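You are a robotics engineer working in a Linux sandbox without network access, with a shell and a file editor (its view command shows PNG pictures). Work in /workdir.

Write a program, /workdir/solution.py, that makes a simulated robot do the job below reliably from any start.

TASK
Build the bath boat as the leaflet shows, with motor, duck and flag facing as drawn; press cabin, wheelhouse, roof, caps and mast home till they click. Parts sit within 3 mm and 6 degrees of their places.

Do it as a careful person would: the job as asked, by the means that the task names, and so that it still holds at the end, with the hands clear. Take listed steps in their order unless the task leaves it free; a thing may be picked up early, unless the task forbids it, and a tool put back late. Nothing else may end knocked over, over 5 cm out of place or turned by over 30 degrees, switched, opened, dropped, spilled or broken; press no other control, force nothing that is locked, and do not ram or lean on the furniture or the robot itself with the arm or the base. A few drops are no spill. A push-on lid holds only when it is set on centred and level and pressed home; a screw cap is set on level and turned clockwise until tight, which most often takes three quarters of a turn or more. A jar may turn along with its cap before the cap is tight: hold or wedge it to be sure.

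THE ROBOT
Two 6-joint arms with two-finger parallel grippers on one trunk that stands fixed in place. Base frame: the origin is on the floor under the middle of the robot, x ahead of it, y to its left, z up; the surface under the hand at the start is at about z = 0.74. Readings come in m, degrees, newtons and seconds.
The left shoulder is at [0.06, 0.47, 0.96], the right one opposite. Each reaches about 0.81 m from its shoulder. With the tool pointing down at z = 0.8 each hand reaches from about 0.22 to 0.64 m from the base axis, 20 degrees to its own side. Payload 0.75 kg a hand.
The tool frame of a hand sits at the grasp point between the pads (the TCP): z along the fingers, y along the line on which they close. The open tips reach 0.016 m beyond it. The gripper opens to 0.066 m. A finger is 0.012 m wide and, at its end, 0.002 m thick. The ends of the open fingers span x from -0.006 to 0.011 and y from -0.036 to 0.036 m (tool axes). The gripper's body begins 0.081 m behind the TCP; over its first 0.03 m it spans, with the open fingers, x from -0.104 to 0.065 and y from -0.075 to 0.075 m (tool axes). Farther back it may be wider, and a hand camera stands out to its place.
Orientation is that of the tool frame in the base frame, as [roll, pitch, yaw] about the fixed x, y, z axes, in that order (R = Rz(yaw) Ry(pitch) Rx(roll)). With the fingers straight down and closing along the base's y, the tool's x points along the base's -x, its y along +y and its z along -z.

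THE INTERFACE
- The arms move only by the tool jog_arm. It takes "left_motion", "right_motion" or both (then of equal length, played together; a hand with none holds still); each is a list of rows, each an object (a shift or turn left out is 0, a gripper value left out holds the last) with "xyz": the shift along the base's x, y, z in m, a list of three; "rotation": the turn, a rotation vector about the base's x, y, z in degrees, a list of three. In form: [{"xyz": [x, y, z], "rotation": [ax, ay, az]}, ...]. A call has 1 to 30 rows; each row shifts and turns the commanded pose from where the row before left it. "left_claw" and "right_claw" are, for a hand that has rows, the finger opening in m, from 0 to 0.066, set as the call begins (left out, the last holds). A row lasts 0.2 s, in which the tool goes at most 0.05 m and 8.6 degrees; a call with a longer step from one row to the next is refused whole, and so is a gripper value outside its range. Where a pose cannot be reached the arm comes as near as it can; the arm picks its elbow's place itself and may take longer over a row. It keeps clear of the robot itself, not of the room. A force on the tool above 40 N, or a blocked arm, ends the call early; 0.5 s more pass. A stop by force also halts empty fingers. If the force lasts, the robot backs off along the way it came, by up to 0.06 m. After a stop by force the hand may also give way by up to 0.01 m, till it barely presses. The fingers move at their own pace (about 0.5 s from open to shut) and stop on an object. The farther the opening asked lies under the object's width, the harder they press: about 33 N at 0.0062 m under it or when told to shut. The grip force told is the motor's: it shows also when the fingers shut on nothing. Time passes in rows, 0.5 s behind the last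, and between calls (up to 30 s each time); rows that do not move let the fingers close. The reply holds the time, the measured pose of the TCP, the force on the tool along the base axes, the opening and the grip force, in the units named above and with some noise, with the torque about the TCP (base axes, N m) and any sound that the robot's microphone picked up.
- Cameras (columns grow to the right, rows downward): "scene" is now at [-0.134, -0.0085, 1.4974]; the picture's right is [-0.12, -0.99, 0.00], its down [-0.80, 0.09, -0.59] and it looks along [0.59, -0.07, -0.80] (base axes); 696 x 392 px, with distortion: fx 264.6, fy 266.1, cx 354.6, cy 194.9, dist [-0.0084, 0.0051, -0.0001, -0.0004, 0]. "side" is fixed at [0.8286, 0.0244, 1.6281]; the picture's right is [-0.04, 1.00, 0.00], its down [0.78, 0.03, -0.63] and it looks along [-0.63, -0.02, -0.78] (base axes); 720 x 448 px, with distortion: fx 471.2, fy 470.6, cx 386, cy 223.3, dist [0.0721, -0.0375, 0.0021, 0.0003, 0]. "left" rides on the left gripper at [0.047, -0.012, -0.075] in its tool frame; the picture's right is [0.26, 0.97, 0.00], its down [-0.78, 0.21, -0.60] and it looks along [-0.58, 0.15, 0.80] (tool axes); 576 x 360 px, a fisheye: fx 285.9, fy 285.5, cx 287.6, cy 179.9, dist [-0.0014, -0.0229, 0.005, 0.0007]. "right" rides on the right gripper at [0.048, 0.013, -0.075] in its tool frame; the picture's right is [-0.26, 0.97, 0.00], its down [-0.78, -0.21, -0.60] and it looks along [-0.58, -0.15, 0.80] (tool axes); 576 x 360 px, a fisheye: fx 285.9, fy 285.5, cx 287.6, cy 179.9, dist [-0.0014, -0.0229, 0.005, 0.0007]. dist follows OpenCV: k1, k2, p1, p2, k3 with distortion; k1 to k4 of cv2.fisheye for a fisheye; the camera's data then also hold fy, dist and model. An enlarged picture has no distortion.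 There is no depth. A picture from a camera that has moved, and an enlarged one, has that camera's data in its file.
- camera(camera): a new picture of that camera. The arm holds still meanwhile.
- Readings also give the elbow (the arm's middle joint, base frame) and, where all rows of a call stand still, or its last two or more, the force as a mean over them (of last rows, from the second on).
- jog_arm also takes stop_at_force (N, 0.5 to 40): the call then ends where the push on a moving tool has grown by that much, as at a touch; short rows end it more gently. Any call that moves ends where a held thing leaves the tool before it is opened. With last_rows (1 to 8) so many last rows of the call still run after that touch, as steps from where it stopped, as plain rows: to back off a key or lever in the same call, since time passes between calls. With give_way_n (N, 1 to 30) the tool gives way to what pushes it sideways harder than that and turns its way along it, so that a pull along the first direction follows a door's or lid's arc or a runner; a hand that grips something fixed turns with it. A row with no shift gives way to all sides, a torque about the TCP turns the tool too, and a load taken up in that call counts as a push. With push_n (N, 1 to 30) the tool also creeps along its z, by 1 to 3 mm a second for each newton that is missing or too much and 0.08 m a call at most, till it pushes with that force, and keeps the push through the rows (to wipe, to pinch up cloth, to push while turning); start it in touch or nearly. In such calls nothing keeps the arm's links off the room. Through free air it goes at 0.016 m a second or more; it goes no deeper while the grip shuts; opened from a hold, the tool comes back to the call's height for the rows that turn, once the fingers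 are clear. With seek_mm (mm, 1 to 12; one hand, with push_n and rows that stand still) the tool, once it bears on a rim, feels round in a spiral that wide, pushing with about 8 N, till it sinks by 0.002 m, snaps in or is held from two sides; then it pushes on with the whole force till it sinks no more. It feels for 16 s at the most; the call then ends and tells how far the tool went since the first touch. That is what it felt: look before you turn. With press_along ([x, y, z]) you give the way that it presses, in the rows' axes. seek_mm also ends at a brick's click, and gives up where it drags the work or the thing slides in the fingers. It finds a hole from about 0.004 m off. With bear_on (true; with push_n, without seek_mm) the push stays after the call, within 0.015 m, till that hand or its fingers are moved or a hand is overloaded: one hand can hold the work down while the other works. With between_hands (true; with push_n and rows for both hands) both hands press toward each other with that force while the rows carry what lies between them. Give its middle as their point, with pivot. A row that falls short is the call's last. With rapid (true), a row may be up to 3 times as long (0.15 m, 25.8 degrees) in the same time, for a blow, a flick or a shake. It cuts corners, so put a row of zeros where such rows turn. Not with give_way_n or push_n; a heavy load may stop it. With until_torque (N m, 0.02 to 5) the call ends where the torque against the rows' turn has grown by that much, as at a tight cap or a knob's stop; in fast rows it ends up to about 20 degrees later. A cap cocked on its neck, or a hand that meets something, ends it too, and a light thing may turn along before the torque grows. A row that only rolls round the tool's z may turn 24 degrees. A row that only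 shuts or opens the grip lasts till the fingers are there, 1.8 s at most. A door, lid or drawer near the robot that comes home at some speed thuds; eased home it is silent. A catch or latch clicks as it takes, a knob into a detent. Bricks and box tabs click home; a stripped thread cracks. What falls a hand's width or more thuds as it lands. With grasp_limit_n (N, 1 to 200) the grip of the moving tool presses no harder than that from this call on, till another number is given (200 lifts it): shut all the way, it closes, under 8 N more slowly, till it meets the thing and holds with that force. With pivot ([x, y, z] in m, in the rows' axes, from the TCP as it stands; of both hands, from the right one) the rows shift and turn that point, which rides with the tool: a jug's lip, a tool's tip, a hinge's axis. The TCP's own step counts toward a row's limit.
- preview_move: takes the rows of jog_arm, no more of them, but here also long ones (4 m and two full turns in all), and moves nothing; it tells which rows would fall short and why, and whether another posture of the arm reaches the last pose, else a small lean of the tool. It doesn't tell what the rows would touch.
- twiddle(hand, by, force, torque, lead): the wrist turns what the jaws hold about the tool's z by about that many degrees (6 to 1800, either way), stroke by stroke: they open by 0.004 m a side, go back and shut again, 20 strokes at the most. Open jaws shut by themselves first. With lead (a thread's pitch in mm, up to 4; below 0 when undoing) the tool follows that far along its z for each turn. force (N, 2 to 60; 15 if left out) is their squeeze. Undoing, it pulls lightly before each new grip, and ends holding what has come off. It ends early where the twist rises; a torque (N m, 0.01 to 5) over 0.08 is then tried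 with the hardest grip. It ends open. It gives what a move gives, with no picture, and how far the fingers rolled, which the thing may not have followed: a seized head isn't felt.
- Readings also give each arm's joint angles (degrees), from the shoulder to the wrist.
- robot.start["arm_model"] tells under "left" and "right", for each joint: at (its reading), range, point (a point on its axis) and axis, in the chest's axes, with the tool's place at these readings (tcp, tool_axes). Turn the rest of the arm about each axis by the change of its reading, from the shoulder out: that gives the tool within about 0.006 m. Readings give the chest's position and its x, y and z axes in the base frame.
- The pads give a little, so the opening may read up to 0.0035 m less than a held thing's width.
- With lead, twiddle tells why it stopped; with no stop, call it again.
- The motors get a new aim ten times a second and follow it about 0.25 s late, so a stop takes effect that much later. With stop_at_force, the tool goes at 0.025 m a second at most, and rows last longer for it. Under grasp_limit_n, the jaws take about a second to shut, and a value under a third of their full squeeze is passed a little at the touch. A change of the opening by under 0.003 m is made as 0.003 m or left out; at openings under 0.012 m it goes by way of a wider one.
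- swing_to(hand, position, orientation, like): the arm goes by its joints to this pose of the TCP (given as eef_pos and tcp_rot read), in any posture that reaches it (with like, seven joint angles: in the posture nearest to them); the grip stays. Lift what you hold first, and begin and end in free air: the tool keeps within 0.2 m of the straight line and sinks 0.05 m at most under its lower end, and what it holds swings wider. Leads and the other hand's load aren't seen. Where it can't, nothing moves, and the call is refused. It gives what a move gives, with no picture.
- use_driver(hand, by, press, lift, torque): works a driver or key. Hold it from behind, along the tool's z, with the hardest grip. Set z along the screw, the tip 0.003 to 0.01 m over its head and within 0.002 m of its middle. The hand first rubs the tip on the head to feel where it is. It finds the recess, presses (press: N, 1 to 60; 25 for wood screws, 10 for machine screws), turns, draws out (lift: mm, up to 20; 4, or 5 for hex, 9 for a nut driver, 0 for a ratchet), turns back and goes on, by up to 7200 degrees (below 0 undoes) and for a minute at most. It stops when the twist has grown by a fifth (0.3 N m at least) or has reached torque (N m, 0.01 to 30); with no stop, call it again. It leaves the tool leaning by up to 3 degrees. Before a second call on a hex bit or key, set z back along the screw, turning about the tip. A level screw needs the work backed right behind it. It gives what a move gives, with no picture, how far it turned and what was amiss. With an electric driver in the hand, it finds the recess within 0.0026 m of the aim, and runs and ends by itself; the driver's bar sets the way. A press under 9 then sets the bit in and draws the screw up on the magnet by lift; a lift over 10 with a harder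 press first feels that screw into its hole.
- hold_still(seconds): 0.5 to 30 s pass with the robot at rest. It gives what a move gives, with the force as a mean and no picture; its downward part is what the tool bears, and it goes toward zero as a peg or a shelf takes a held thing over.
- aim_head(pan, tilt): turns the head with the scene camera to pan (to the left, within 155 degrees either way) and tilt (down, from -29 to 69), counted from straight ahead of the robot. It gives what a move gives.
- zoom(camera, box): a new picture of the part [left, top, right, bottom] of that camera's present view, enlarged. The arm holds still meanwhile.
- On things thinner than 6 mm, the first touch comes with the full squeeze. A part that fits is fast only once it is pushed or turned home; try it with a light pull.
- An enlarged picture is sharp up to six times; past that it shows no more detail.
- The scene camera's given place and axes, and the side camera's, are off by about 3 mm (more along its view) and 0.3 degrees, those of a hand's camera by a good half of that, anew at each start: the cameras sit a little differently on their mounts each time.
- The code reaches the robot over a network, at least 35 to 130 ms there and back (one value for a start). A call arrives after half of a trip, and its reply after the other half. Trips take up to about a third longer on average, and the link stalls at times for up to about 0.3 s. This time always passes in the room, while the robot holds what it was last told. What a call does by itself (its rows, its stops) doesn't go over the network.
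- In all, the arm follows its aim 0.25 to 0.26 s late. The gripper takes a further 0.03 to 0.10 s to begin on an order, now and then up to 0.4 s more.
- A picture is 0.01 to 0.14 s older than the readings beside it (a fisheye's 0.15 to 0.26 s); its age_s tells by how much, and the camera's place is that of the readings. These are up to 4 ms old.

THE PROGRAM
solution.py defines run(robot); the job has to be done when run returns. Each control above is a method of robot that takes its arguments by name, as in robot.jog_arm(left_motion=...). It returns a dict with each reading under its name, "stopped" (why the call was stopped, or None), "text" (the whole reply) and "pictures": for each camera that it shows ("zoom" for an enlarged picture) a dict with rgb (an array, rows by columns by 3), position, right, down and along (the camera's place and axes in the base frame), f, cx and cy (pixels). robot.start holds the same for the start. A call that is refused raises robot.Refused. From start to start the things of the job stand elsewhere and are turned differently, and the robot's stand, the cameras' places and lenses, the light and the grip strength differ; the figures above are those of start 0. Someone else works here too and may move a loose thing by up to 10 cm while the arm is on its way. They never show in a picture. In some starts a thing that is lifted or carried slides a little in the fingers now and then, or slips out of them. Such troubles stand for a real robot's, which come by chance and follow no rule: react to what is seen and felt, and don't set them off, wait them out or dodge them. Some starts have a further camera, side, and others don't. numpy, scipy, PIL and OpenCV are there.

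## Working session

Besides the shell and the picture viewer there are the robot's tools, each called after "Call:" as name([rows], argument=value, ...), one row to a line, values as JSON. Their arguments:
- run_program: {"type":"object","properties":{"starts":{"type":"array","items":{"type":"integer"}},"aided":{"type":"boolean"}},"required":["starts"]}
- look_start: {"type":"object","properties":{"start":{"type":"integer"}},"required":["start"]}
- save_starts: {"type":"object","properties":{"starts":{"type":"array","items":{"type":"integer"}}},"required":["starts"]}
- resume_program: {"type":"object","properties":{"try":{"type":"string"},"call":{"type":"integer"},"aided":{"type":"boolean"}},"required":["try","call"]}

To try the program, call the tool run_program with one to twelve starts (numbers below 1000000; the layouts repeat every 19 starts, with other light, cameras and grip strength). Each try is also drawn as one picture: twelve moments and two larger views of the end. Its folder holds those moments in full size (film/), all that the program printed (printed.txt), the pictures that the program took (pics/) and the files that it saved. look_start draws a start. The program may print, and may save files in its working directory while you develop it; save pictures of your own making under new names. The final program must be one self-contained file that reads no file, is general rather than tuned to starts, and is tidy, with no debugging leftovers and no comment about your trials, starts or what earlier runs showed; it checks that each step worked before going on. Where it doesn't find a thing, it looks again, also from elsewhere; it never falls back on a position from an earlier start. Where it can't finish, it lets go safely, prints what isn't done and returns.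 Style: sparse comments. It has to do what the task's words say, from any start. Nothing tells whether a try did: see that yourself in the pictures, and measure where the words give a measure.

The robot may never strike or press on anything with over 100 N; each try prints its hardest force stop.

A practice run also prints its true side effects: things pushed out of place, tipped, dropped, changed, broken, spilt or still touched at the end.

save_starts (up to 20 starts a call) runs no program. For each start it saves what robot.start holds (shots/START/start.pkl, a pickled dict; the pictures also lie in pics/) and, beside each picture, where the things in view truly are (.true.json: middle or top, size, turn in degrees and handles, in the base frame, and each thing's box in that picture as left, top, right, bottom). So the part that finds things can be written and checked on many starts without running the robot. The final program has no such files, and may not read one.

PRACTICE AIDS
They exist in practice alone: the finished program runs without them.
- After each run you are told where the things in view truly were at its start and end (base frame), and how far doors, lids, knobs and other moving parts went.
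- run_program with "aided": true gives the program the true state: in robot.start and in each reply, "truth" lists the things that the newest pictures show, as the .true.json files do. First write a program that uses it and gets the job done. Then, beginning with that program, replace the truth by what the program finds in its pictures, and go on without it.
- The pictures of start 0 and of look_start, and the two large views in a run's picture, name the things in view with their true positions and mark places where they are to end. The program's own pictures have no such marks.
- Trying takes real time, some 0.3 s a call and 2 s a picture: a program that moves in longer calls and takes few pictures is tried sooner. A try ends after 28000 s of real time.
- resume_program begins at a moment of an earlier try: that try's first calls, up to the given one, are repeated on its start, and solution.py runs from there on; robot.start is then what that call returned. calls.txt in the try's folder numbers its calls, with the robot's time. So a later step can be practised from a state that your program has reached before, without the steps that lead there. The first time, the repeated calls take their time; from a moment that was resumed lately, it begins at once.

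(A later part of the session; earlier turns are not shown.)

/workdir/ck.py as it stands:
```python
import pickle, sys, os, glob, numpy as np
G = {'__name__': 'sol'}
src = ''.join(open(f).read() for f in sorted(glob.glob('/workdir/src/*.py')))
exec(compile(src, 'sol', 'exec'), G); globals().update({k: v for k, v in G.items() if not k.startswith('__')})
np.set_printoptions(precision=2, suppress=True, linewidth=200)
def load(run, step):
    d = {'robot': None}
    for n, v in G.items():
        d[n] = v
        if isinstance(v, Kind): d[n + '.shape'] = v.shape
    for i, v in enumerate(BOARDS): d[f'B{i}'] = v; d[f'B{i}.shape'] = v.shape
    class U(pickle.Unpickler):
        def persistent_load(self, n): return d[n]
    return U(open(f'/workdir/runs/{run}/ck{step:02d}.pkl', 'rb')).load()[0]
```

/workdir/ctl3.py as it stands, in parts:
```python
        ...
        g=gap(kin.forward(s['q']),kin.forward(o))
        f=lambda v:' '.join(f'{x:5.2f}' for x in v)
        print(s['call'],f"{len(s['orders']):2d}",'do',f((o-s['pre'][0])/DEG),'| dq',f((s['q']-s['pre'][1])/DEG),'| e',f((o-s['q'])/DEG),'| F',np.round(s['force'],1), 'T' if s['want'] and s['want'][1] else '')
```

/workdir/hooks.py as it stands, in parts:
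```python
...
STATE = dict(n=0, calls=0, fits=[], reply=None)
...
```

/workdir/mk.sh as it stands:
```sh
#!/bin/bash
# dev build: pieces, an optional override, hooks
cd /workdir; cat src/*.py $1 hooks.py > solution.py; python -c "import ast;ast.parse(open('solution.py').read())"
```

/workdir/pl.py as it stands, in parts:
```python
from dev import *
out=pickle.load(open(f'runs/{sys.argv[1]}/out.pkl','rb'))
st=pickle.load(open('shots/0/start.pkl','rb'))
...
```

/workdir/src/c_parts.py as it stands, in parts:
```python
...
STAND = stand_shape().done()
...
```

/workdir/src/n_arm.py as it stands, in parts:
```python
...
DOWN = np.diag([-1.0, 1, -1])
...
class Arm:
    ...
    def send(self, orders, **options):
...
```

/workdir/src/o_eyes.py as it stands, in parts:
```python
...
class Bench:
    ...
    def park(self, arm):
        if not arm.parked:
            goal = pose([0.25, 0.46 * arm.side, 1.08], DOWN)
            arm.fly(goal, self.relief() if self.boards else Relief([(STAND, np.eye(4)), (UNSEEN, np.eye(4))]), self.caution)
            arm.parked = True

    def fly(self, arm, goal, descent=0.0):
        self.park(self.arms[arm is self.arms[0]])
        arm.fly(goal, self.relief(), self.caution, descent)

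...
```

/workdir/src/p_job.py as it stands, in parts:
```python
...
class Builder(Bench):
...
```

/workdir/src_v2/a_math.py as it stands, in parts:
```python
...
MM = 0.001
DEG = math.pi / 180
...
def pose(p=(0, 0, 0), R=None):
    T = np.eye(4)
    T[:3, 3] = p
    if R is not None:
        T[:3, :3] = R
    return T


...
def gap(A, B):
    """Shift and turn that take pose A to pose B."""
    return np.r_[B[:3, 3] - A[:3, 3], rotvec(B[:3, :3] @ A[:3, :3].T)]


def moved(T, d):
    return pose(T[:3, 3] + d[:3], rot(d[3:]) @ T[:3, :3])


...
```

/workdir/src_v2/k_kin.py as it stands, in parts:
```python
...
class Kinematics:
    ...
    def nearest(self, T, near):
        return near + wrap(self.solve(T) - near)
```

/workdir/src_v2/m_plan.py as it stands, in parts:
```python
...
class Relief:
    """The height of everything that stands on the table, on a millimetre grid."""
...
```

```bash
cd /workdir && sed -e 's/  */ /g' runs/023_start0/log.txt | tail -n 52
```

```text
[8] all e 0.34 0.97 -0.07 -0.16 -0.07 0.19 | raw 0.33 0.96 -0.09 -0.14 -0.11 0.11 | pho 0.31 0.93 -0.03 -0.16 -0.11 0.10 | tau 0.08 0.34 0.29 0.12 -0.01 0.05
[10] all e 0.04 1.04 -0.26 0.34 0.27 -0.10 | raw 0.03 1.06 -0.29 0.36 0.19 -0.09 | pho 0.00 1.03 -0.19 0.35 0.19 -0.17 | tau 0.08 0.42 0.38 0.10 0.06 0.09
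[12] all e 0.20 1.04 -0.35 0.13 0.13 0.25 | raw 0.23 1.06 -0.29 0.16 -0.01 0.21 | pho 0.16 1.00 -0.29 0.13 0.03 0.19 | tau 0.17 0.14 -0.03 0.21 -0.15 0.07
[14] all e 0.38 1.20 -0.33 0.01 -0.06 0.62 | raw 0.33 1.16 -0.29 0.06 -0.11 0.51 | pho 0.28 1.23 -0.37 0.04 -0.06 0.49 | tau 0.15 0.40 0.35 0.11 0.01 0.04
[16] all e 0.24 0.83 -0.25 0.14 0.08 0.13 | raw 0.23 0.86 -0.19 0.16 -0.01 0.11 | pho 0.24 0.81 -0.21 0.10 0.02 0.11 | tau 0.24 0.36 0.36 0.19 0.11 0.02
[18] all e 0.15 1.00 -0.19 0.41 0.17 0.14 | raw 0.13 0.96 -0.19 0.46 0.19 0.11 | pho 0.09 0.96 -0.17 0.41 0.17 0.14 | tau 0.23 0.31 0.37 0.22 0.22 0.07
[20] all e 0.16 1.23 -0.33 0.27 0.26 0.00 | raw 0.13 1.16 -0.29 0.36 0.19 -0.09 | pho 0.13 1.16 -0.21 0.31 0.15 -0.07 | tau 0.09 0.37 0.37 0.11 0.13 0.13
[22] all e 0.01 1.00 -0.19 0.42 -0.01 0.00 | raw 0.03 0.96 -0.09 0.46 -0.11 0.01 | pho -0.03 0.98 -0.16 0.48 -0.04 -0.05 | tau 0.03 0.55 0.47 0.01 0.08 0.03
[24] all e 0.14 1.20 -0.43 0.32 0.14 0.01 | raw 0.13 1.16 -0.39 0.36 0.19 -0.09 | pho 0.09 1.19 -0.45 0.31 0.18 -0.07 | tau 0.14 0.39 0.39 0.13 0.15 0.13
[26] all e 0.13 1.10 -0.37 0.31 0.01 -0.15 | raw 0.13 1.16 -0.29 0.36 -0.11 -0.19 | pho 0.08 1.16 -0.43 0.35 -0.04 -0.24 | tau 0.21 0.51 0.51 0.15 0.24 0.09
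[28] all e 0.20 1.21 -0.48 0.20 0.12 0.23 | raw 0.23 1.16 -0.49 0.26 0.09 0.21 | pho 0.23 1.16 -0.37 0.24 0.04 0.24 | tau 0.05 0.44 0.43 0.03 0.16 0.07
[30] all e 0.24 0.89 -0.16 0.33 -0.27 -0.05 | raw 0.23 0.86 -0.09 0.36 -0.31 0.01 | pho 0.25 0.82 -0.09 0.32 -0.34 0.02 | tau 0.05 0.24 0.06 0.08 -0.34 0.10
[32] sh e 0.15 0.95 -0.19 0.25 -0.23 0.06 | raw 0.13 0.96 -0.19 0.26 -0.21 0.01 | pho 0.15 0.97 -0.21 0.28 -0.21 -0.03 | tau 0.27 0.45 0.39 0.18 0.08 0.11
[34] sh e 0.14 0.93 -0.43 0.24 0.19 0.05 | raw 0.13 0.86 -0.29 0.26 0.09 0.01 | pho 0.11 0.87 -0.33 0.24 0.06 0.00 | tau 0.24 0.34 0.29 0.17 0.01 0.10
[36] sh e 0.05 0.97 -0.41 0.27 0.05 -0.01 | raw 0.13 0.96 -0.39 0.26 -0.01 0.01 | pho 0.07 0.93 -0.29 0.21 -0.06 -0.02 | tau 0.38 0.46 0.45 0.27 0.21 0.10
[38] sh e 0.13 1.07 -0.59 0.15 0.07 0.07 | raw 0.13 1.06 -0.59 0.16 0.09 0.01 | pho 0.07 1.04 -0.57 0.17 0.07 -0.00 | tau 0.20 0.46 0.39 0.12 0.06 0.04
[40] sh e 0.09 1.08 -0.64 0.11 0.12 0.01 | raw 0.13 1.06 -0.69 0.16 0.09 0.01 | pho 0.07 1.06 -0.60 0.15 0.07 -0.01 | tau 0.14 0.36 0.33 0.07 0.10 0.01
[42] sh e 0.09 0.99 -0.66 0.17 0.28 0.05 | raw 0.03 0.96 -0.69 0.26 0.29 -0.09 | pho 0.03 1.03 -0.65 0.21 0.21 -0.05 | tau 0.14 0.30 0.21 0.01 -0.06 -0.02
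[44] sh e 0.01 1.12 -0.75 0.14 0.25 0.04 | raw 0.03 1.06 -0.69 0.26 0.19 -0.09 | pho -0.06 1.03 -0.61 0.20 0.18 -0.09 | tau 0.24 0.27 0.07 0.08 -0.33 -0.04
[46] sh e -0.02 1.07 -0.72 0.19 0.33 -0.05 | raw -0.07 1.06 -0.69 0.26 0.39 -0.09 | pho -0.07 1.00 -0.64 0.19 0.33 -0.06 | tau 0.12 0.32 0.29 -0.00 0.06 -0.06
[48] sh e -0.02 1.14 -0.95 0.16 0.48 0.03 | raw -0.07 1.16 -0.89 0.26 0.49 -0.09 | pho -0.05 1.15 -0.94 0.21 0.45 -0.06 | tau -0.01 0.37 0.23 -0.06 -0.13 -0.01
[50] sh e -0.09 1.19 -0.95 0.25 0.28 -0.05 | raw -0.07 1.16 -0.99 0.26 0.29 -0.09 | pho -0.09 1.14 -0.90 0.21 0.25 -0.06 | tau 0.16 0.16 -0.07 0.09 -0.47 -0.06
[52] el- e -0.12 1.05 -1.27 0.27 0.58 -0.07 | raw -0.07 1.06 -1.29 0.26 0.59 -0.09 | pho -0.10 1.03 -1.21 0.22 0.53 -0.06 | tau 0.05 0.05 -0.24 0.08 -0.68 -0.01
[54] el- e -0.07 1.02 -1.41 0.21 0.53 0.01 | raw -0.07 1.06 -1.39 0.26 0.49 -0.09 | pho -0.10 1.01 -1.37 0.22 0.50 -0.06 | tau 0.08 -0.25 -0.90 0.21 -1.44 0.01
[56] el- e -0.05 1.05 -1.38 0.14 0.48 0.06 | raw -0.07 0.96 -1.29 0.26 0.39 -0.09 | pho -0.14 0.97 -1.26 0.22 0.40 -0.10 | tau -0.14 -0.15 -0.82 0.06 -1.43 0.05
[58] el- e -0.09 0.93 -1.32 0.21 0.51 -0.02 | raw -0.07 0.86 -1.19 0.26 0.39 -0.09 | pho -0.12 0.90 -1.22 0.20 0.37 -0.06 | tau -0.14 -0.20 -0.88 0.06 -1.51 0.02
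[60] el- e -0.11 0.82 -1.25 0.19 0.48 -0.03 | raw -0.07 0.76 -1.19 0.26 0.39 -0.09 | pho -0.12 0.80 -1.15 0.21 0.34 -0.08 | tau -0.30 -0.33 -0.93 -0.06 -1.47 0.03
[62] el- e -0.10 0.80 -1.37 0.23 0.45 -0.05 | raw -0.07 0.76 -1.29 0.26 0.39 -0.09 | pho -0.12 0.74 -1.18 0.23 0.30 -0.08 | tau -0.37 -0.13 -0.80 -0.08 -1.42 0.03
[64] el- e -0.01 0.79 -1.49 0.05 0.52 0.24 | raw 0.03 0.76 -1.49 0.06 0.49 0.11 | pho -0.04 0.77 -1.43 0.03 0.45 0.15 | tau -0.04 -0.05 -0.43 0.10 -0.96 0.03
[66] el- e -0.01 0.79 -1.29 0.04 0.24 0.21 | raw 0.03 0.76 -1.29 0.06 0.29 0.11 | pho -0.03 0.73 -1.19 0.03 0.21 0.15 | tau 0.02 -0.26 -0.89 0.18 -1.45 0.04
[68] el- e -0.00 0.75 -1.50 0.07 0.73 -0.26 | raw 0.03 0.76 -1.49 0.06 0.69 -0.29 | pho -0.02 0.73 -1.41 0.08 0.64 -0.28 | tau 0.07 -0.21 -0.55 0.08 -0.89 -0.04
[70] el- e 0.01 0.77 -1.25 0.07 0.38 -0.19 | raw 0.03 0.76 -1.19 0.06 0.29 -0.29 | pho -0.03 0.69 -1.08 0.10 0.22 -0.31 | tau -0.02 -0.05 -0.37 0.04 -0.74 -0.01
[72] wa- e -0.09 0.73 -1.18 0.07 0.35 -0.19 | raw -0.07 0.76 -1.19 0.06 0.29 -0.29 | pho -0.13 0.67 -1.02 0.10 0.20 -0.31 | tau 0.09 0.05 -0.32 0.12 -0.74 -0.01
[74] wa- e -0.19 0.71 -1.14 0.07 0.33 -0.19 | raw -0.17 0.66 -1.09 0.06 0.29 -0.29 | pho -0.22 0.67 -1.01 0.10 0.21 -0.31 | tau -0.21 0.05 -0.30 -0.08 -0.75 -0.02
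[76] wa- e -0.19 0.72 -1.16 0.07 0.33 -0.09 | raw -0.17 0.66 -1.09 0.06 0.29 -0.19 | pho -0.23 0.67 -1.05 0.09 0.27 -0.21 | tau -0.20 -0.11 -0.56 -0.07 -1.06 -0.02
[78] wa- e -0.28 0.67 -1.09 0.07 0.30 -0.09 | raw -0.27 0.66 -1.09 0.06 0.29 -0.19 | pho -0.31 0.66 -1.02 0.09 0.28 -0.20 | tau -0.13 -0.18 -0.55 0.01 -0.94 0.00
[80] wa- e -0.14 0.67 -1.04 0.01 0.34 -0.01 | raw -0.17 0.66 -0.99 0.06 0.29 -0.19 | pho -0.22 0.69 -1.01 0.09 0.26 -0.18 | tau -0.30 0.10 -0.30 -0.08 -0.88 0.08
[82] wa- e -0.17 0.71 -1.07 0.10 0.39 -0.09 | raw -0.17 0.66 -0.99 0.06 0.29 -0.19 | pho -0.20 0.63 -0.96 0.08 0.28 -0.17 | tau -0.12 -0.05 -0.37 -0.01 -0.80 0.03
[84] wa- e -0.16 0.62 -0.97 0.10 0.38 -0.18 | raw -0.17 0.66 -0.99 0.06 0.29 -0.19 | pho -0.18 0.60 -0.87 0.08 0.25 -0.17 | tau -0.14 -0.07 -0.44 -0.02 -0.90 0.01
[86] wa- e -0.08 0.63 -0.96 0.11 0.36 -0.10 | raw -0.07 0.66 -0.89 0.06 0.29 -0.09 | pho -0.09 0.59 -0.86 0.07 0.26 -0.07 | tau -0.14 0.00 -0.23 -0.02 -0.56 -0.01
[88] wa- e -0.17 0.62 -0.94 0.11 0.35 -0.09 | raw -0.17 0.56 -0.89 0.06 0.29 -0.09 | pho -0.17 0.58 -0.86 0.07 0.27 -0.07 | tau -0.26 0.06 -0.20 -0.13 -0.57 -0.08
[90] wa- e -0.06 0.57 -0.91 0.11 0.36 -0.08 | raw -0.07 0.56 -0.89 0.06 0.29 -0.19 | pho -0.09 0.56 -0.85 0.08 0.30 -0.17 | tau -0.05 0.08 -0.02 -0.01 -0.23 0.03
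[92] sh- e -0.04 0.11 -0.99 0.07 0.64 -0.12 | raw -0.07 0.06 -0.99 0.16 0.49 -0.19 | pho -0.09 0.05 -0.84 0.12 0.47 -0.19 | tau 0.01 0.02 0.37 -0.13 0.69 -0.14
[94] sh- e -0.04 -0.42 -0.92 0.11 0.37 -0.06 | raw -0.07 -0.44 -0.99 0.16 0.39 -0.19 | pho -0.10 -0.42 -0.89 0.12 0.33 -0.19 | tau -0.20 -0.12 0.15 -0.08 0.35 0.02
[96] sh- e -0.03 -0.86 -0.96 0.11 0.35 -0.06 | raw -0.07 -0.84 -0.89 0.16 0.19 -0.19 | pho -0.09 -0.89 -0.88 0.12 0.21 -0.19 | tau 0.11 -0.29 0.03 0.09 0.53 0.00
[98] sh- e -0.04 -1.27 -0.98 0.14 0.41 -0.08 | raw -0.07 -1.34 -0.89 0.16 0.29 -0.19 | pho -0.11 -1.36 -0.81 0.15 0.26 -0.22 | tau 0.09 -0.52 -0.18 0.05 0.39 0.02
[100] sh- e -0.06 -1.32 -0.84 0.11 0.27 -0.10 | raw -0.07 -1.34 -0.89 0.16 0.29 -0.19 | pho -0.09 -1.25 -0.88 0.10 0.27 -0.18 | tau 0.08 -0.33 0.17 0.10 0.77 -0.00
[102] sh- e -0.02 -1.18 -0.91 0.04 0.36 -0.05 | raw -0.07 -1.14 -0.89 0.16 0.29 -0.19 | pho -0.11 -1.20 -0.81 0.11 0.29 -0.23 | tau 0.01 -0.23 0.32 0.02 0.95 0.09
[104] sh- e -0.05 -1.23 -0.93 0.09 0.44 -0.12 | raw -0.07 -1.24 -0.89 0.06 0.29 -0.19 | pho -0.07 -1.27 -0.79 0.07 0.27 -0.16 | tau -0.11 -0.32 0.18 -0.02 0.73 0.03
[106] sh- e -0.05 -1.16 -0.92 0.08 0.44 -0.14 | raw -0.07 -1.24 -0.89 0.06 0.39 -0.19 | pho -0.09 -1.20 -0.80 0.05 0.31 -0.19 | tau 0.15 -0.28 0.27 0.10 0.87 0.02
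[108] sh- e -0.04 -1.23 -0.93 0.04 0.46 -0.12 | raw -0.07 -1.24 -0.89 0.06 0.39 -0.19 | pho -0.07 -1.30 -0.81 0.02 0.37 -0.17 | tau 0.01 -0.26 0.31 0.05 0.87 0.07
[110] sh- e -0.06 -1.15 -0.93 0.04 0.47 -0.17 | raw -0.07 -1.14 -0.89 0.06 0.39 -0.19 | pho -0.04 -1.25 -0.76 0.02 0.30 -0.15 | tau 0.04 -0.26 0.33 0.05 0.89 0.06
```

```bash
cd /workdir && cat > exp/still.py <<'E'
def run(robot):
    b=Builder(robot); arm=b.arms[0]; out=[]
    for a in b.arms: b.park(a)
    def show(tag):
        r=STATE['reply']
        out.append(dict(tag=tag,q=arm.tool.q,order=arm.order,reading=arm.reading,command=arm.command,F=np.r_[r['left_contact_force'],r['left_wrist_torque']],raw=r['left_joint angles']))
    base=np.array([.5,.6,.4,.5,-.8,.5])*DEG
    for s,n in ((.15,1),(.4,1),(1,1),(1,5)):
        arm.fly(pose([.38,.2,1.0],DOWN),Relief([(STAND,np.eye(4))]),0)
        arm.send([arm.order+base*4])
        for k in range(14):
            arm.send([arm.order+base*s*(i+1)/n for i in range(n)]); show(f'all{s}x{n}')
    arm.fly(pose([.38,.2,1.0],DOWN),Relief([(STAND,np.eye(4))]),0)
    A=arm.order
    for k in range(7):
        arm.send([A+base*i for i in (1,2,3,4,5)]); show('B')
        arm.send([A+base*6]); show('C')
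        arm.send([A+base*i for i in (4,2,0)]); show('A')
    pickle.dump(out,open('out.pkl','wb'))
E
./mk.sh exp/still.py
cat > ctl4.py <<'E'
from ck import *
out=pickle.load(open(sys.argv[1]+'/out.pkl','rb'))
f=lambda v:' '.join(f'{x:5.2f}' for x in v)
for tag in dict.fromkeys(o['tag'] for o in out):
    d=[o for o in out if o['tag']==tag]
    g=np.array([gap(o['reading'],o['command']) for o in d])/np.repeat([MM,DEG],3); e=np.array([o['order']-o['q'] for o in d])/DEG
    t=np.arange(len(d)); dt=lambda y:y-np.polyval(np.polyfit(t,y,1),t[:,None])
    print(tag,'cart sd',f(dt(g).std(0)),'joint sd',f(dt(e).std(0)))
    if tag in sys.argv[2:]:
        for a,b in zip(g,e): print('    ',f(a),'|',f(b))
E
```

```text
(no output)
```

Call:
run_program(starts=[0])

```text
start 0: the program ran to its end; ended at 147 s after 95 calls; force stops 0; side effects: none; picture: runs/024_start0/film.png
truly, at the start (base frame, m): toy boat hull middle [0.431, -0.016, 0.763], turned 97.0 degrees; ballast weight middle [0.375, 0.171, 0.763], turned -109.0 degrees; clockwork motor middle [0.302, 0.204, 0.764], turned -26.0 degrees; paddle wheel middle [0.444, 0.457, 0.772], turned 146.0 degrees; upper deck middle [0.228, 0.321, 0.759], turned -91.0 degrees; duck captain middle [0.43, 0.297, 0.761], turned 144.0 degrees; boat funnel middle [0.369, -0.294, 0.766], turned -28.0 degrees; boat funnel middle [0.406, -0.494, 0.751], turned 168.0 degrees; toy life ring middle [0.248, -0.459, 0.753], turned 162.0 degrees; boat cabin middle [0.311, 0.308, 0.776], turned -81.0 degrees; wheelhouse middle [0.428, 0.199, 0.765], turned -44.0 degrees; wheelhouse roof middle [0.273, -0.228, 0.755], turned 166.0 degrees; funnel cap middle [0.417, -0.202, 0.751], turned -83.0 degrees; funnel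 cap middle [0.464, -0.303, 0.754], turned 78.0 degrees; flag mast middle [0.361, -0.385, 0.754], turned 106.0 degrees; boat parts board middle [0.322, 0.273, 0.747], turned -91.0 degrees
truly, at the end (base frame, m): toy boat hull middle [0.431, -0.016, 0.763], turned 97.0 degrees; ballast weight middle [0.375, 0.171, 0.763], turned -109.0 degrees; clockwork motor middle [0.302, 0.204, 0.764], turned -26.0 degrees; paddle wheel middle [0.444, 0.457, 0.772], turned 146.0 degrees; upper deck middle [0.228, 0.321, 0.759], turned -91.0 degrees; duck captain middle [0.43, 0.297, 0.761], turned 144.0 degrees; boat funnel middle [0.369, -0.294, 0.766], turned -28.0 degrees; boat funnel middle [0.406, -0.494, 0.751], turned 168.0 degrees; toy life ring middle [0.248, -0.459, 0.753], turned 162.0 degrees; boat cabin middle [0.311, 0.308, 0.776], turned -81.0 degrees; wheelhouse middle [0.428, 0.199, 0.765], turned -44.0 degrees; wheelhouse roof middle [0.273, -0.228, 0.755], turned 166.0 degrees; funnel cap middle [0.417, -0.202, 0.751], turned -83.0 degrees; funnel cap middle [0.464, -0.303, 0.754], turned 78.0 degrees; flag mast middle [0.361, -0.385, 0.754], turned 106.0 degrees; boat parts board middle [0.322, 0.273, 0.747], turned -91.0 degrees
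done 0 calls 95 looks 0 real 127s cpu 1s
```

```bash
cd /workdir && python ctl4.py runs/024_start0 all0.15x1 all1x1 B C
```

```text
all0.15x1 cart sd  0.39  0.43  0.83  0.18  0.16  0.05 joint sd  0.05  0.13  0.09  0.14  0.13  0.05
      1.14  1.24 -6.97  0.65  0.47  0.07 |  0.12  0.83  0.17  0.23 -0.23 -0.01
      1.65  0.38 -5.53  0.53  0.35  0.15 |  0.09  0.84 -0.12  0.20 -0.11 -0.11
      1.55  1.13 -6.10  0.71  0.53  0.13 |  0.14  0.93 -0.14  0.23  0.07 -0.03
      1.36  0.88 -5.86  0.88  0.51  0.01 |  0.03  0.98 -0.26  0.38  0.23 -0.06
      0.96  0.74 -6.03  0.96  0.50 -0.01 | -0.05  0.97 -0.21  0.46  0.22 -0.14
      0.45 -0.51 -6.30  0.54  0.78  0.06 |  0.01  1.03 -0.26 -0.06  0.18 -0.03
      0.85 -0.05 -5.96  0.51  0.77  0.04 |  0.10  1.00 -0.29 -0.07  0.20  0.09
      1.44  0.41 -6.53  0.58  0.65  0.01 |  0.13  1.03 -0.22  0.07  0.06  0.11
      1.73  0.28 -5.79  0.66  0.64 -0.01 |  0.11  1.08 -0.44  0.14  0.25  0.10
      1.82 -0.06 -5.66  0.74  0.72 -0.13 |  0.07  1.20 -0.63  0.15  0.44  0.19
      1.80  0.51 -5.52  0.81  0.61 -0.16 |  0.07  1.10 -0.51  0.28  0.38  0.18
      1.78  0.48 -5.59  0.89  0.69 -0.18 |  0.06  1.18 -0.61  0.29  0.51  0.19
      2.06 -0.75 -2.55  0.26  0.28 -0.11 |  0.07  0.76 -0.61  0.04  0.22  0.18
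      2.43 -0.08 -3.22  0.43  0.27 -0.14 |  0.10  0.83 -0.58  0.19  0.21  0.20
all0.4x1 cart sd  0.24  0.53  0.70  0.17  0.14  0.13 joint sd  0.06  0.14  0.14  0.16  0.15  0.13
all1x1 cart sd  0.32  0.42  0.86  0.15  0.13  0.13 joint sd  0.06  0.12  0.16  0.14  0.20  0.17
      1.54  1.20 -5.44  0.37  0.60 -0.08 |  0.29  0.75 -0.03 -0.09 -0.04  0.39
      1.06  1.63 -5.17  0.39  0.59 -0.23 |  0.28  0.63  0.09 -0.05 -0.04  0.53
      1.65  2.17 -5.19  0.92  0.68  0.12 |  0.21  0.94 -0.35  0.33  0.50  0.04
      1.31  1.71 -5.60  0.54  0.59  0.12 |  0.25  0.79 -0.06  0.08  0.06  0.12
      1.65  1.43 -5.41  0.47  0.82 -0.09 |  0.33  0.96 -0.35 -0.12  0.30  0.47
      2.05  1.35 -4.70  0.48  0.46  0.10 |  0.25  0.84 -0.30  0.13  0.11  0.12
      1.53  1.15 -6.49  0.50  0.61  0.07 |  0.21  0.98 -0.16  0.06 -0.04  0.12
      1.17 -0.27 -5.87  0.51  0.68  0.12 |  0.04  1.09 -0.47  0.04  0.24 -0.08
      1.38  0.88 -4.93  0.41  0.37 -0.14 |  0.13  0.75 -0.14  0.15 -0.10  0.22
      1.95  0.31 -4.38  0.82  0.44  0.00 | -0.03  1.07 -0.71  0.45  0.48 -0.14
      1.48 -0.09 -2.31  0.52  0.37  0.30 | -0.01  0.78 -0.71  0.22  0.56 -0.33
      1.18 -0.23 -4.94  0.52  0.70 -0.10 |  0.02  1.08 -0.65  0.06  0.43  0.15
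      1.54 -0.11 -5.34  0.50  0.44  0.09 |  0.01  1.04 -0.50  0.20  0.12 -0.15
      0.76 -0.14 -5.13  0.60  0.69  0.07 | -0.03  1.08 -0.61  0.13  0.46 -0.10
all1x5 cart sd  0.51  0.64  0.71  0.12  0.10  0.12 joint sd  0.06  0.12  0.15  0.13  0.12  0.14
B cart sd  0.60  0.57  0.25  0.14  0.05  0.17 joint sd  0.11  0.08  0.13  0.10  0.15  0.23
      1.83  1.30 -3.01  0.80  0.64  0.14 |  0.18  0.89 -0.70  0.23  0.80  0.03
      1.33  0.40 -3.61  0.89  0.55 -0.26 | -0.02  0.92 -0.62  0.37  0.67  0.20
      2.03  0.60 -4.41  0.70  0.44  0.13 |  0.10  0.91 -0.45  0.28  0.32 -0.07
      1.53 -0.50 -4.71  0.50  0.45  0.03 |  0.02  0.89 -0.37  0.12  0.13 -0.02
      0.33  0.90 -4.91  0.80  0.55 -0.16 | -0.01  0.72 -0.08  0.30  0.27  0.11
      2.33  0.70 -5.01  0.49  0.45 -0.27 |  0.21  0.87 -0.28  0.11  0.04  0.47
      1.13 -0.70 -5.21  0.80  0.44  0.14 | -0.15  1.00 -0.41  0.37  0.27 -0.34
C cart sd  0.57  0.37  0.87  0.13  0.07  0.09 joint sd  0.05  0.10  0.28  0.11  0.28  0.13
      1.68  1.12 -2.55  0.72  0.63 -0.02 |  0.17  0.84 -0.72  0.18  0.81  0.19
      2.48  1.62 -3.25  0.92  0.63  0.09 |  0.21  1.02 -0.83  0.34  0.87  0.10
      1.88  0.92 -3.85  0.72  0.63 -0.02 |  0.16  0.95 -0.62  0.18  0.60  0.18
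      1.18  0.62 -6.05  0.52  0.54 -0.13 |  0.12  0.82 -0.01  0.09 -0.08  0.23
      0.08  0.62 -4.75  0.82  0.63  0.19 | -0.05  0.79 -0.22  0.27  0.44 -0.27
      1.48 -0.18 -4.25  0.92  0.43  0.09 | -0.12  1.01 -0.62  0.48  0.52 -0.28
      1.08 -1.18 -4.15  0.82  0.63 -0.01 | -0.17  1.12 -0.80  0.27  0.69 -0.17
A cart sd  1.03  0.86  0.65  0.09  0.10  0.12 joint sd  0.06  0.22  0.41  0.02  0.25  0.09
```

```bash
cd /workdir && cat >> ctl4.py <<'E'
for tag in sys.argv[2:]:
    print(tag)
    for o in out:
        if o['tag']==tag: print(f((o['order']-o['q'])/DEG),'|',f(o['F']),'|',o['raw'])
E
python ctl4.py runs/024_start0 all0.15x1 C | tail -n 23; ls; ls start0 shots 2>/dev/null | head -30
```

```text
all0.15x1
 0.12  0.83  0.17  0.23 -0.23 -0.01 |  0.40 -1.60  3.70  0.08  0.24  0.05 | [38.3, 14.4, 0.0, 87.7, -1.8, 78.8, 38.1]
 0.09  0.84 -0.12  0.20 -0.11 -0.11 |  2.10 -2.70  3.70  0.07  0.27  0.03 | [38.3, 14.4, 0.0, 88.2, -1.9, 78.4, 38.0]
 0.14  0.93 -0.14  0.23  0.07 -0.03 |  2.30 -2.10  5.10  0.11  0.23  0.08 | [38.2, 14.4, 0.0, 88.2, -1.9, 78.2, 38.0]
 0.03  0.98 -0.26  0.38  0.23 -0.06 |  0.40 -1.40  4.50  0.11  0.29  0.06 | [38.1, 14.4, 0.0, 88.4, -1.9, 77.9, 37.9]
-0.05  0.97 -0.21  0.46  0.22 -0.14 |  0.10 -0.80  4.00  0.01  0.19  0.01 | [37.9, 14.5, 0.0, 88.4, -1.9, 77.8, 37.7]
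 0.01  1.03 -0.26 -0.06  0.18 -0.03 |  1.20 -0.70  3.20  0.03  0.12  0.01 | [37.9, 14.6, 0.0, 88.5, -2.5, 77.7, 37.8]
 0.10  1.00 -0.29 -0.07  0.20  0.09 |  1.40 -1.80  4.90  0.14  0.23  0.02 | [37.9, 14.7, 0.0, 88.6, -2.5, 77.6, 37.8]
 0.13  1.03 -0.22  0.07  0.06  0.11 |  0.90 -1.90  5.00  0.08  0.26  0.04 | [37.9, 14.7, 0.0, 88.6, -2.5, 77.5, 37.8]
 0.11  1.08 -0.44  0.14  0.25  0.10 |  1.30 -1.40  4.50  0.06  0.24  0.07 | [37.8, 14.7, 0.0, 88.9, -2.5, 77.3, 37.8]
 0.07  1.20 -0.63  0.15  0.44  0.19 |  1.80 -2.10  3.40  0.06  0.21  0.04 | [37.6, 14.8, 0.0, 89.0, -2.5, 77.0, 37.7]
 0.07  1.10 -0.51  0.28  0.38  0.18 |  0.20 -1.40  3.80  0.10  0.26  0.06 | [37.6, 15.0, 0.0, 89.1, -2.6, 76.9, 37.6]
 0.06  1.18 -0.61  0.29  0.51  0.19 |  1.00 -1.50  4.50  0.08  0.22  0.04 | [37.4, 15.0, 0.0, 89.2, -2.6, 76.6, 37.5]
 0.07  0.76 -0.61  0.04  0.22  0.18 | -0.60  0.40  2.50  0.05  0.26  0.04 | [37.4, 15.5, 0.0, 89.3, -2.9, 76.8, 37.5]
 0.10  0.83 -0.58  0.19  0.21  0.20 |  1.50 -1.70  2.00  0.07  0.25  0.04 | [37.4, 15.5, 0.0, 89.3, -2.9, 76.7, 37.5]
C
 0.17  0.84 -0.72  0.18  0.81  0.19 |  1.90 -2.90  4.80  0.10  0.22  0.05 | [37.4, 13.9, 0.0, 87.9, -3.0, 77.4, 37.4]
 0.21  1.02 -0.83  0.34  0.87  0.10 |  0.70 -1.40  3.90  0.10  0.24  0.08 | [37.5, 13.8, 0.0, 88.0, -2.8, 77.3, 37.4]
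 0.16  0.95 -0.62  0.18  0.60  0.18 |  0.90 -1.60  3.30  0.09  0.22  0.03 | [37.4, 13.8, 0.0, 87.7, -2.9, 77.7, 37.5]
 0.12  0.82 -0.01  0.09 -0.08  0.23 |  1.00 -2.40  4.30  0.06  0.27  0.04 | [37.4, 14.0, 0.0, 87.1, -3.0, 78.3, 37.5]
-0.05  0.79 -0.22  0.27  0.44 -0.27 |  0.50 -1.40  4.90  0.07  0.21  0.03 | [37.2, 13.9, 0.0, 87.4, -2.8, 77.8, 37.0]
-0.12  1.01 -0.62  0.48  0.52 -0.28 |  2.40 -1.40  4.10  0.07  0.22  0.05 | [37.2, 13.7, 0.0, 87.8, -2.6, 77.6, 37.0]
-0.17  1.12 -0.80  0.27  0.69 -0.17 |  1.70 -2.00  4.40  0.10  0.24  0.04 | [37.1, 13.7, 0.0, 87.9, -2.8, 77.6, 37.1]
an1.py
an2.py
an3.py
an4.py
an5.py
arm1.pkl
arm1.py
armfit.py
bias.py
calib0.py
calib1.py
ck.py
col0.py
col1.py
ctl.py
ctl2.py
ctl3.py
ctl4.py
det1.py
dev.py
ds.py
duck.py
ed.py
eng.py
exp
fingfit.py
fitall.py
fmask.py
fr.py
fr2.py
hooks.py
hooks_names.py
hull0.pkl
hullmove.py
inhand.py
jolt.py
jumps.py
kin0.py
lg.sh
lk.py
mc.log
mc.pkl
mc.py
mk.sh
mont.py
moved.py
ov.py
par.json
parfit.py
parts0.pkl
pics
pk.py
pl.py
plan1.py
plot.py
refine.py
rev.py
runs
seats.py
shots
showtrue.py
sm.py
sol_020.py
solution.py
src
src_v1
src_v2
start0
t.py
tri.py
truthlib.py
why2.py
shots:
0
1
10
11
12
13
14
15
16
17
18
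2
3
4
5
6
7
8
9

start0:
pics
```

```bash
cd /workdir && cat > exp/still.py <<'E'
def run(robot):
    b=Builder(robot); arm=b.arms[0]; out=[]
    for a in b.arms: b.park(a)
    def show(tag):
        r=STATE['reply']
        out.append(dict(tag=tag,q=arm.tool.q,order=arm.order,reading=arm.reading,command=arm.command,F=np.r_[r['left_contact_force'],r['left_wrist_torque']],raw=r['left_joint angles']))
    base=np.array([.5,.6,.4,.5,-.8,.5])*DEG; Z=np.eye(6)[5]*DEG
    def home():
        arm.fly(pose([.38,.2,1.0],DOWN),Relief([(STAND,np.eye(4))]),0)
        arm.send([arm.order+base*4])
    for s,w in ((.4,1.2),(.4,3)):
        home()
        for k in range(14):
            o=arm.order+base*s
            arm.send([o,o+w*Z,o]); show(f'wig{s}_{w}')
    home()
    for k in range(20):
        arm.send([arm.order+.06*Z]); show('roll')
    for k in range(20):
        arm.send([arm.kin.nearest(moved(arm.command,np.array([0,0,0,.06*DEG,0,0])),arm.order)]); show('rx')
    for k in range(20):
        arm.send([arm.kin.nearest(moved(arm.command,np.array([0,.2*MM,0,0,0,0])),arm.order)]); show('y')
    for k in range(4):
        arm.send([arm.kin.nearest(moved(arm.command,np.array([0,.04*MM*i,0,0,0,0])),arm.order) for i in range(1,29)]); show('yfine')
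    for k in range(4):
        arm.send([arm.order+.004*Z*i for i in range(1,29)]); show('rfine')
    pickle.dump(out,open('out.pkl','wb'))
E
./mk.sh exp/still.py; sed -i '/^for tag in sys.argv\[2:\]:/,$d' ctl4.py; sed -i "s/for a,b in zip(g,e): print('    ',f(a),'|',f(b))/for a,b,o in zip(g,e,d): print(f(a),'|',f(b),'|',' '.join(f'{x:.1f}' for x in o['F'][:3]))/" ctl4.py
```

```text
(no output)
```

Call:
run_program(starts=[0])

```text
start 0: the program ran to its end; ended at 195 s after 109 calls; force stops 0; side effects: none; picture: runs/025_start0/film.png
truly, at the start (base frame, m): toy boat hull middle [0.431, -0.016, 0.763], turned 97.0 degrees; ballast weight middle [0.375, 0.171, 0.763], turned -109.0 degrees; clockwork motor middle [0.302, 0.204, 0.764], turned -26.0 degrees; paddle wheel middle [0.444, 0.457, 0.772], turned 146.0 degrees; upper deck middle [0.228, 0.321, 0.759], turned -91.0 degrees; duck captain middle [0.43, 0.297, 0.761], turned 144.0 degrees; boat funnel middle [0.369, -0.294, 0.766], turned -28.0 degrees; boat funnel middle [0.406, -0.494, 0.751], turned 168.0 degrees; toy life ring middle [0.248, -0.459, 0.753], turned 162.0 degrees; boat cabin middle [0.311, 0.308, 0.776], turned -81.0 degrees; wheelhouse middle [0.428, 0.199, 0.765], turned -44.0 degrees; wheelhouse roof middle [0.273, -0.228, 0.755], turned 166.0 degrees; funnel cap middle [0.417, -0.202, 0.751], turned -83.0 degrees; funnel cap middle [0.464, -0.303, 0.754], turned 78.0 degrees; flag mast middle [0.361, -0.385, 0.754], turned 106.0 degrees; boat parts board middle [0.322, 0.273, 0.747], turned -91.0 degrees
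truly, at the end (base frame, m): toy boat hull middle [0.431, -0.016, 0.763], turned 97.0 degrees; ballast weight middle [0.375, 0.171, 0.763], turned -109.0 degrees; clockwork motor middle [0.302, 0.204, 0.764], turned -26.0 degrees; paddle wheel middle [0.444, 0.457, 0.772], turned 146.0 degrees; upper deck middle [0.228, 0.321, 0.759], turned -91.0 degrees; duck captain middle [0.43, 0.297, 0.761], turned 144.0 degrees; boat funnel middle [0.369, -0.294, 0.766], turned -28.0 degrees; boat funnel middle [0.406, -0.494, 0.751], turned 168.0 degrees; toy life ring middle [0.248, -0.459, 0.753], turned 162.0 degrees; boat cabin middle [0.311, 0.308, 0.776], turned -81.0 degrees; wheelhouse middle [0.428, 0.199, 0.765], turned -44.0 degrees; wheelhouse roof middle [0.273, -0.228, 0.755], turned 166.0 degrees; funnel cap middle [0.417, -0.202, 0.751], turned -83.0 degrees; funnel cap middle [0.464, -0.303, 0.754], turned 78.0 degrees; flag mast middle [0.361, -0.385, 0.754], turned 106.0 degrees; boat parts board middle [0.322, 0.273, 0.747], turned -91.0 degrees
done 0 calls 109 looks 0 real 163s cpu 1s
```

```bash
cd /workdir && python ctl4.py runs/025_start0 roll rx y yfine rfine | sed -e 's/  */ /g' -e 's/0\././g'
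```

```text
wig.4_1.2 cart sd .40 .42 .52 .07 .10 .11 joint sd .06 .11 .12 .04 .11 .14
wig.4_3 cart sd .37 .43 .40 .08 .10 .10 joint sd .06 .07 .09 .06 .11 .12
roll cart sd .26 .37 .83 .06 .07 .12 joint sd .04 .03 .15 .03 .18 .13
 1.86 2.89 -4.21 .34 .30 .07 | .43 .38 .28 .08 -.21 .34 | 1.6 -3.0 3.7
 1.96 2.69 -3.81 .34 .31 .01 | .42 .40 .16 .08 -.12 .39 | 2.5 -2.1 4.1
 1.66 2.29 -3.71 .24 .31 -.06 | .38 .36 .20 -.00 -.18 .44 | 1.4 -1.4 2.8
 1.76 2.19 -3.41 .25 .21 -.12 | .35 .33 .19 .06 -.22 .45 | 1.1 -.5 3.4
 1.76 1.79 -2.61 .15 .21 -.28 | .35 .30 .07 -.02 -.14 .63 | 3.6 -3.2 5.1
 1.06 2.09 -1.01 .35 .41 .17 | .30 .31 -.24 .02 .47 .15 | 3.7 -3.6 3.8
 .96 1.39 -.71 .35 .41 .11 | .22 .36 -.38 .02 .56 .12 | 3.2 -1.7 1.8
 1.06 1.29 -.51 .25 .31 .04 | .22 .29 -.32 .00 .42 .19 | 3.0 -2.1 1.5
 1.06 1.09 -.31 .26 .31 -.02 | .20 .31 -.38 .00 .47 .23 | 2.6 -2.7 3.1
 1.66 .09 1.09 .15 .12 -.08 | .13 .32 -.67 .04 .53 .22 | 3.2 -3.0 2.2
 1.66 -.01 1.19 .16 .12 -.14 | .12 .33 -.70 .04 .55 .27 | 1.0 -1.2 1.4
 1.46 -.21 1.29 .16 .12 -.20 | .08 .32 -.70 .04 .57 .29 | 3.0 -2.1 1.9
 1.46 -.41 1.49 .06 .12 -.26 | .09 .29 -.71 -.04 .54 .38 | 1.6 -2.3 2.7
 1.36 -.41 1.49 .06 .12 .08 | .08 .29 -.70 -.03 .55 .03 | -2.2 2.0 -1.5
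 1.26 -.41 1.39 .06 .12 .02 | .08 .28 -.67 -.03 .52 .08 | -1.8 1.4 -1.2
 1.56 -.61 1.79 .06 .12 -.04 | .08 .33 -.82 -.03 .62 .15 | -1.4 .1 -.4
 1.46 -.61 1.79 .07 .13 -.10 | .07 .32 -.80 -.03 .62 .20 | -.3 .2 -.2
 1.46 -.61 1.79 .07 .13 -.16 | .07 .32 -.80 -.03 .62 .26 | -2.6 1.8 -1.1
 1.36 -.71 1.69 .07 .13 -.22 | .05 .32 -.78 -.03 .60 .30 | -2.0 1.5 -1.7
 1.26 -.61 1.59 .07 .13 -.28 | .05 .29 -.73 -.03 .57 .36 | -2.7 2.9 -1.2
rx cart sd .49 .29 .38 .10 .12 .04 joint sd .02 .02 .07 .11 .19 .03
 1.16 -.61 1.59 .13 .13 -.28 | .02 .30 -.74 .02 .61 .32 | -2.3 1.7 -.5
 1.16 -.61 1.69 .19 .13 -.28 | .00 .32 -.79 .06 .68 .29 | 1.6 -1.5 1.8
 1.16 -.61 1.69 .25 .13 -.28 | -.02 .35 -.82 .11 .72 .26 | -3.4 2.8 -2.0
 1.16 -.61 1.59 .31 .13 -.28 | -.04 .38 -.84 .16 .75 .23 | -1.1 .8 -1.4
 1.16 -.61 1.59 .37 .13 -.28 | -.07 .40 -.88 .21 .80 .20 | -.9 1.1 .2
 .16 -1.51 1.39 .14 .44 -.19 | -.07 .43 -.89 -.17 .89 .18 | -.7 1.7 .2
 .26 -1.51 1.39 .20 .34 -.19 | -.11 .42 -.87 -.06 .84 .12 | .0 1.8 -.7
 .36 -1.41 1.39 .16 .34 -.19 | -.08 .41 -.86 -.10 .81 .16 | -1.4 1.8 -.1
 .36 -1.41 1.39 .22 .34 -.19 | -.10 .43 -.89 -.05 .86 .13 | .1 1.5 -.9
 .46 -1.31 1.39 .28 .34 -.09 | -.10 .46 -.93 -.00 .91 .02 | -1.4 .7 -.7
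 .56 -1.31 1.39 .34 .34 -.09 | -.12 .50 -.99 .05 .96 .00 | -.3 .7 .2
 .96 -1.51 1.49 .29 .24 -.09 | -.12 .51 -1.02 .07 .89 .00 | -2.2 1.9 -1.5
 .96 -1.51 1.39 .35 .24 -.09 | -.14 .54 -1.04 .12 .92 -.03 | -1.9 2.1 -1.5
 1.96 -2.31 -.11 .01 -.04 -.11 | -.09 .55 -.76 .03 .18 .01 | -5.3 4.7 -2.0
 1.86 -2.11 -.11 .17 .05 -.10 | -.11 .63 -.87 .10 .39 -.01 | -2.7 2.7 .7
 1.76 -2.01 -.11 .23 .05 -.10 | -.13 .62 -.87 .14 .43 -.04 | -3.1 4.1 -.8
 1.66 -1.81 -.21 .29 .05 -.10 | -.14 .61 -.83 .19 .44 -.05 | -3.3 2.9 -.6
 1.76 -1.81 -.01 .35 .05 -.10 | -.16 .65 -.92 .24 .53 -.07 | -.7 .9 .0
 1.86 -1.71 .09 .41 .05 -.10 | -.16 .67 -.97 .29 .60 -.08 | -1.0 1.5 .7
 1.86 -1.61 .09 .47 .05 -.10 | -.17 .69 -.99 .33 .64 -.10 | -1.1 1.8 .4
y cart sd .23 .38 .67 .06 .06 .03 joint sd .02 .02 .13 .02 .07 .02
 1.86 -1.31 .19 .47 .15 -.10 | -.11 .70 -1.03 .27 .75 -.02 | -.4 .9 1.1
 1.86 -1.01 .29 .47 .15 -.10 | -.08 .66 -.99 .27 .75 .01 | .9 .7 1.8
 1.86 -.81 .29 .47 .15 -.10 | -.06 .64 -.96 .27 .74 .03 | -1.5 .1 .6
 1.76 -.71 .29 .47 .15 -.10 | -.05 .61 -.92 .27 .72 .03 | -3.0 .9 -.2
 1.66 -.51 .29 .47 .15 -.10 | -.04 .57 -.86 .27 .71 .04 | -2.8 1.9 -.9
 1.56 -.31 .29 .47 .15 -.10 | -.03 .53 -.81 .27 .69 .05 | -1.6 .5 1.6
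 1.56 -.11 .29 .47 .15 -.10 | -.01 .51 -.78 .27 .68 .08 | -1.4 .0 .6
 1.46 -.01 .39 .47 .15 -.10 | -.01 .48 -.75 .27 .68 .08 | -2.1 1.1 .6
 1.46 .39 .19 .47 .15 -.10 | .04 .44 -.65 .27 .63 .12 | 4.1 -4.4 3.2
 1.46 .39 .39 .47 .15 -.10 | .04 .43 -.68 .27 .66 .12 | 3.5 -4.1 2.6
 1.36 .59 .69 .47 .15 -.10 | .05 .38 -.67 .27 .70 .13 | 5.2 -3.5 4.5
 1.46 .29 1.19 .47 .15 -.10 | .03 .41 -.81 .27 .81 .11 | 3.8 -3.8 2.3
 1.36 .49 1.39 .47 .15 -.10 | .04 .37 -.79 .27 .83 .13 | 4.3 -3.2 3.4
 2.16 -.21 3.49 .27 -.04 -.11 | .05 .31 -1.11 .23 .93 .16 | 5.7 -5.7 3.3
 2.06 -.21 3.49 .27 -.04 -.11 | .04 .29 -1.09 .23 .92 .15 | -2.1 2.5 -.9
 1.96 -.11 3.49 .27 -.04 -.11 | .04 .27 -1.05 .23 .91 .15 | -2.1 2.7 -1.5
 1.76 -.11 3.39 .27 -.04 -.11 | .03 .24 -.99 .23 .88 .13 | -1.1 -.8 -.2
 1.86 .09 3.19 .27 -.04 -.11 | .06 .24 -.95 .23 .84 .16 | 3.7 -3.2 1.7
 1.86 .09 3.29 .27 -.04 -.21 | .06 .23 -.96 .23 .85 .26 | 1.6 -2.5 1.2
 1.96 .19 3.39 .26 -.14 -.21 | .05 .18 -.90 .29 .77 .24 | 2.0 -1.9 -.1
yfine cart sd .05 .07 .05 .00 .00 .00 joint sd .01 .00 .01 .00 .01 .01
 1.96 .81 3.89 .16 -.14 -.21 | .15 .05 -.82 .21 .75 .36 | 1.0 -1.8 -.4
 1.96 1.63 3.89 .16 -.14 -.21 | .24 -.05 -.68 .21 .70 .44 | .9 -.9 .2
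 1.96 2.55 3.89 .16 -.14 -.21 | .34 -.16 -.53 .21 .65 .54 | -.3 .6 -.7
 1.76 3.17 3.69 .16 -.14 -.21 | .39 -.25 -.35 .21 .57 .59 | .2 .2 .6
rfine cart sd .00 .02 .02 .00 .00 .00 joint sd .00 .00 .00 .00 .00 .00
 1.66 3.17 3.59 .17 -.13 -.32 | .38 -.26 -.32 .21 .55 .69 | -.4 -.8 -.1
 1.66 3.07 3.49 .17 -.13 -.43 | .37 -.25 -.32 .21 .54 .79 | .2 -.1 .3
 1.66 3.07 3.49 .17 -.12 -.55 | .37 -.25 -.32 .21 .54 .90 | .0 .5 -.1
 1.66 2.97 3.39 .17 -.12 -.66 | .36 -.23 -.32 .21 .52 1.00 | .0 -1.1 -.4
```

```bash
cd /workdir && cat > ctl5.py <<'E'
from ck import *
out=pickle.load(open(sys.argv[1]+'/out.pkl','rb'))
f=lambda v:' '.join(f'{x:5.2f}' for x in v)
for tag in sys.argv[2:]:
    d=[o for o in out if o['tag']==tag]; print(tag)
    for o in d: print(f((o['q']-d[0]['q'])/DEG),'|',' '.join(f'{x:.1f}' for x in o['F'][:3]),'|',f(o['F'][3:]))
E
python ctl5.py runs/025_start0 roll rx | sed -e 's/  */ /g' -e 's/0\././g'
```

```text
roll
 .00 .00 .00 .00 .00 .00 | 1.6 -3.0 3.7 | .11 .22 .07
 .01 -.03 .11 .00 -.09 .01 | 2.5 -2.1 4.1 | .06 .20 .04
 .04 .02 .08 .08 -.03 .03 | 1.4 -1.4 2.8 | .13 .22 .00
 .07 .05 .08 .02 .01 .07 | 1.1 -.5 3.4 | .06 .18 .00
 .08 .07 .21 .10 -.08 -.05 | 3.6 -3.2 5.1 | .10 .23 .00
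 .13 .07 .52 .06 -.69 .50 | 3.7 -3.6 3.8 | .09 .27 .01
 .21 .01 .66 .06 -.77 .58 | 3.2 -1.7 1.8 | -.01 .03 .02
 .20 .09 .59 .07 -.64 .57 | 3.0 -2.1 1.5 | -.06 .04 .08
 .23 .07 .66 .07 -.68 .59 | 2.6 -2.7 3.1 | .02 .09 .01
 .30 .06 .94 .03 -.74 .67 | 3.2 -3.0 2.2 | .09 .15 .03
 .31 .05 .97 .03 -.76 .68 | 1.0 -1.2 1.4 | .10 .19 .03
 .35 .06 .98 .03 -.78 .72 | 3.0 -2.1 1.9 | .12 .24 .04
 .33 .08 .99 .11 -.75 .68 | 1.6 -2.3 2.7 | .09 .15 .01
 .34 .09 .98 .11 -.76 1.09 | -2.2 2.0 -1.5 | -.15 -.08 .00
 .35 .10 .94 .11 -.74 1.10 | -1.8 1.4 -1.2 | -.12 -.05 .03
 .35 .05 1.10 .11 -.84 1.10 | -1.4 .1 -.4 | -.05 .10 .02
 .36 .06 1.07 .11 -.83 1.10 | -.3 .2 -.2 | .01 .02 .05
 .36 .06 1.07 .11 -.83 1.10 | -2.6 1.8 -1.1 | -.16 -.09 .03
 .38 .06 1.06 .11 -.81 1.12 | -2.0 1.5 -1.7 | -.14 -.12 .03
 .37 .09 1.00 .11 -.78 1.12 | -2.7 2.9 -1.2 | -.05 .02 .04
rx
 .00 .00 .00 .00 .00 .00 | -2.3 1.7 -.5 | -.07 .03 -.02
 .00 .00 .01 .00 -.02 -.00 | 1.6 -1.5 1.8 | .06 .07 .04
 .00 .00 .01 .00 -.02 -.00 | -3.4 2.8 -2.0 | -.06 .00 .00
 .00 .00 .00 .00 .00 .00 | -1.1 .8 -1.4 | -.14 -.13 .02
 .00 .00 .00 .00 .00 .00 | -.9 1.1 .2 | -.13 -.12 .01
-.02 -.01 -.02 .43 -.04 -.01 | -.7 1.7 .2 | -.22 -.11 .00
 .00 .03 -.08 .37 .06 .03 | .0 1.8 -.7 | -.20 -.12 .02
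-.06 .07 -.13 .45 .14 -.05 | -1.4 1.8 -.1 | -.19 -.10 .04
-.06 .07 -.13 .45 .14 -.05 | .1 1.5 -.9 | -.15 -.09 .02
-.07 .06 -.12 .45 .13 .04 | -1.4 .7 -.7 | -.20 -.08 .04
-.08 .05 -.10 .45 .13 .03 | -.3 .7 .2 | -.15 -.08 .05
-.10 .06 -.10 .47 .25 .00 | -2.2 1.9 -1.5 | -.21 -.17 .04
-.10 .06 -.11 .47 .27 .00 | -1.9 2.1 -1.5 | -.13 -.10 .04
-.17 .08 -.43 .61 1.05 -.07 | -5.3 4.7 -2.0 | .07 .16 -.01
-.17 .02 -.35 .59 .89 -.07 | -2.7 2.7 .7 | .10 .19 -.01
-.18 .05 -.39 .59 .90 -.07 | -3.1 4.1 -.8 | .06 .16 .02
-.19 .09 -.46 .59 .94 -.09 | -3.3 2.9 -.6 | .06 .14 .02
-.20 .08 -.41 .59 .89 -.10 | -.7 .9 .0 | .05 .12 -.02
-.22 .08 -.39 .59 .88 -.12 | -1.0 1.5 .7 | .04 .18 -.03
-.23 .09 -.41 .59 .88 -.13 | -1.1 1.8 .4 | .09 .14 -.03
```

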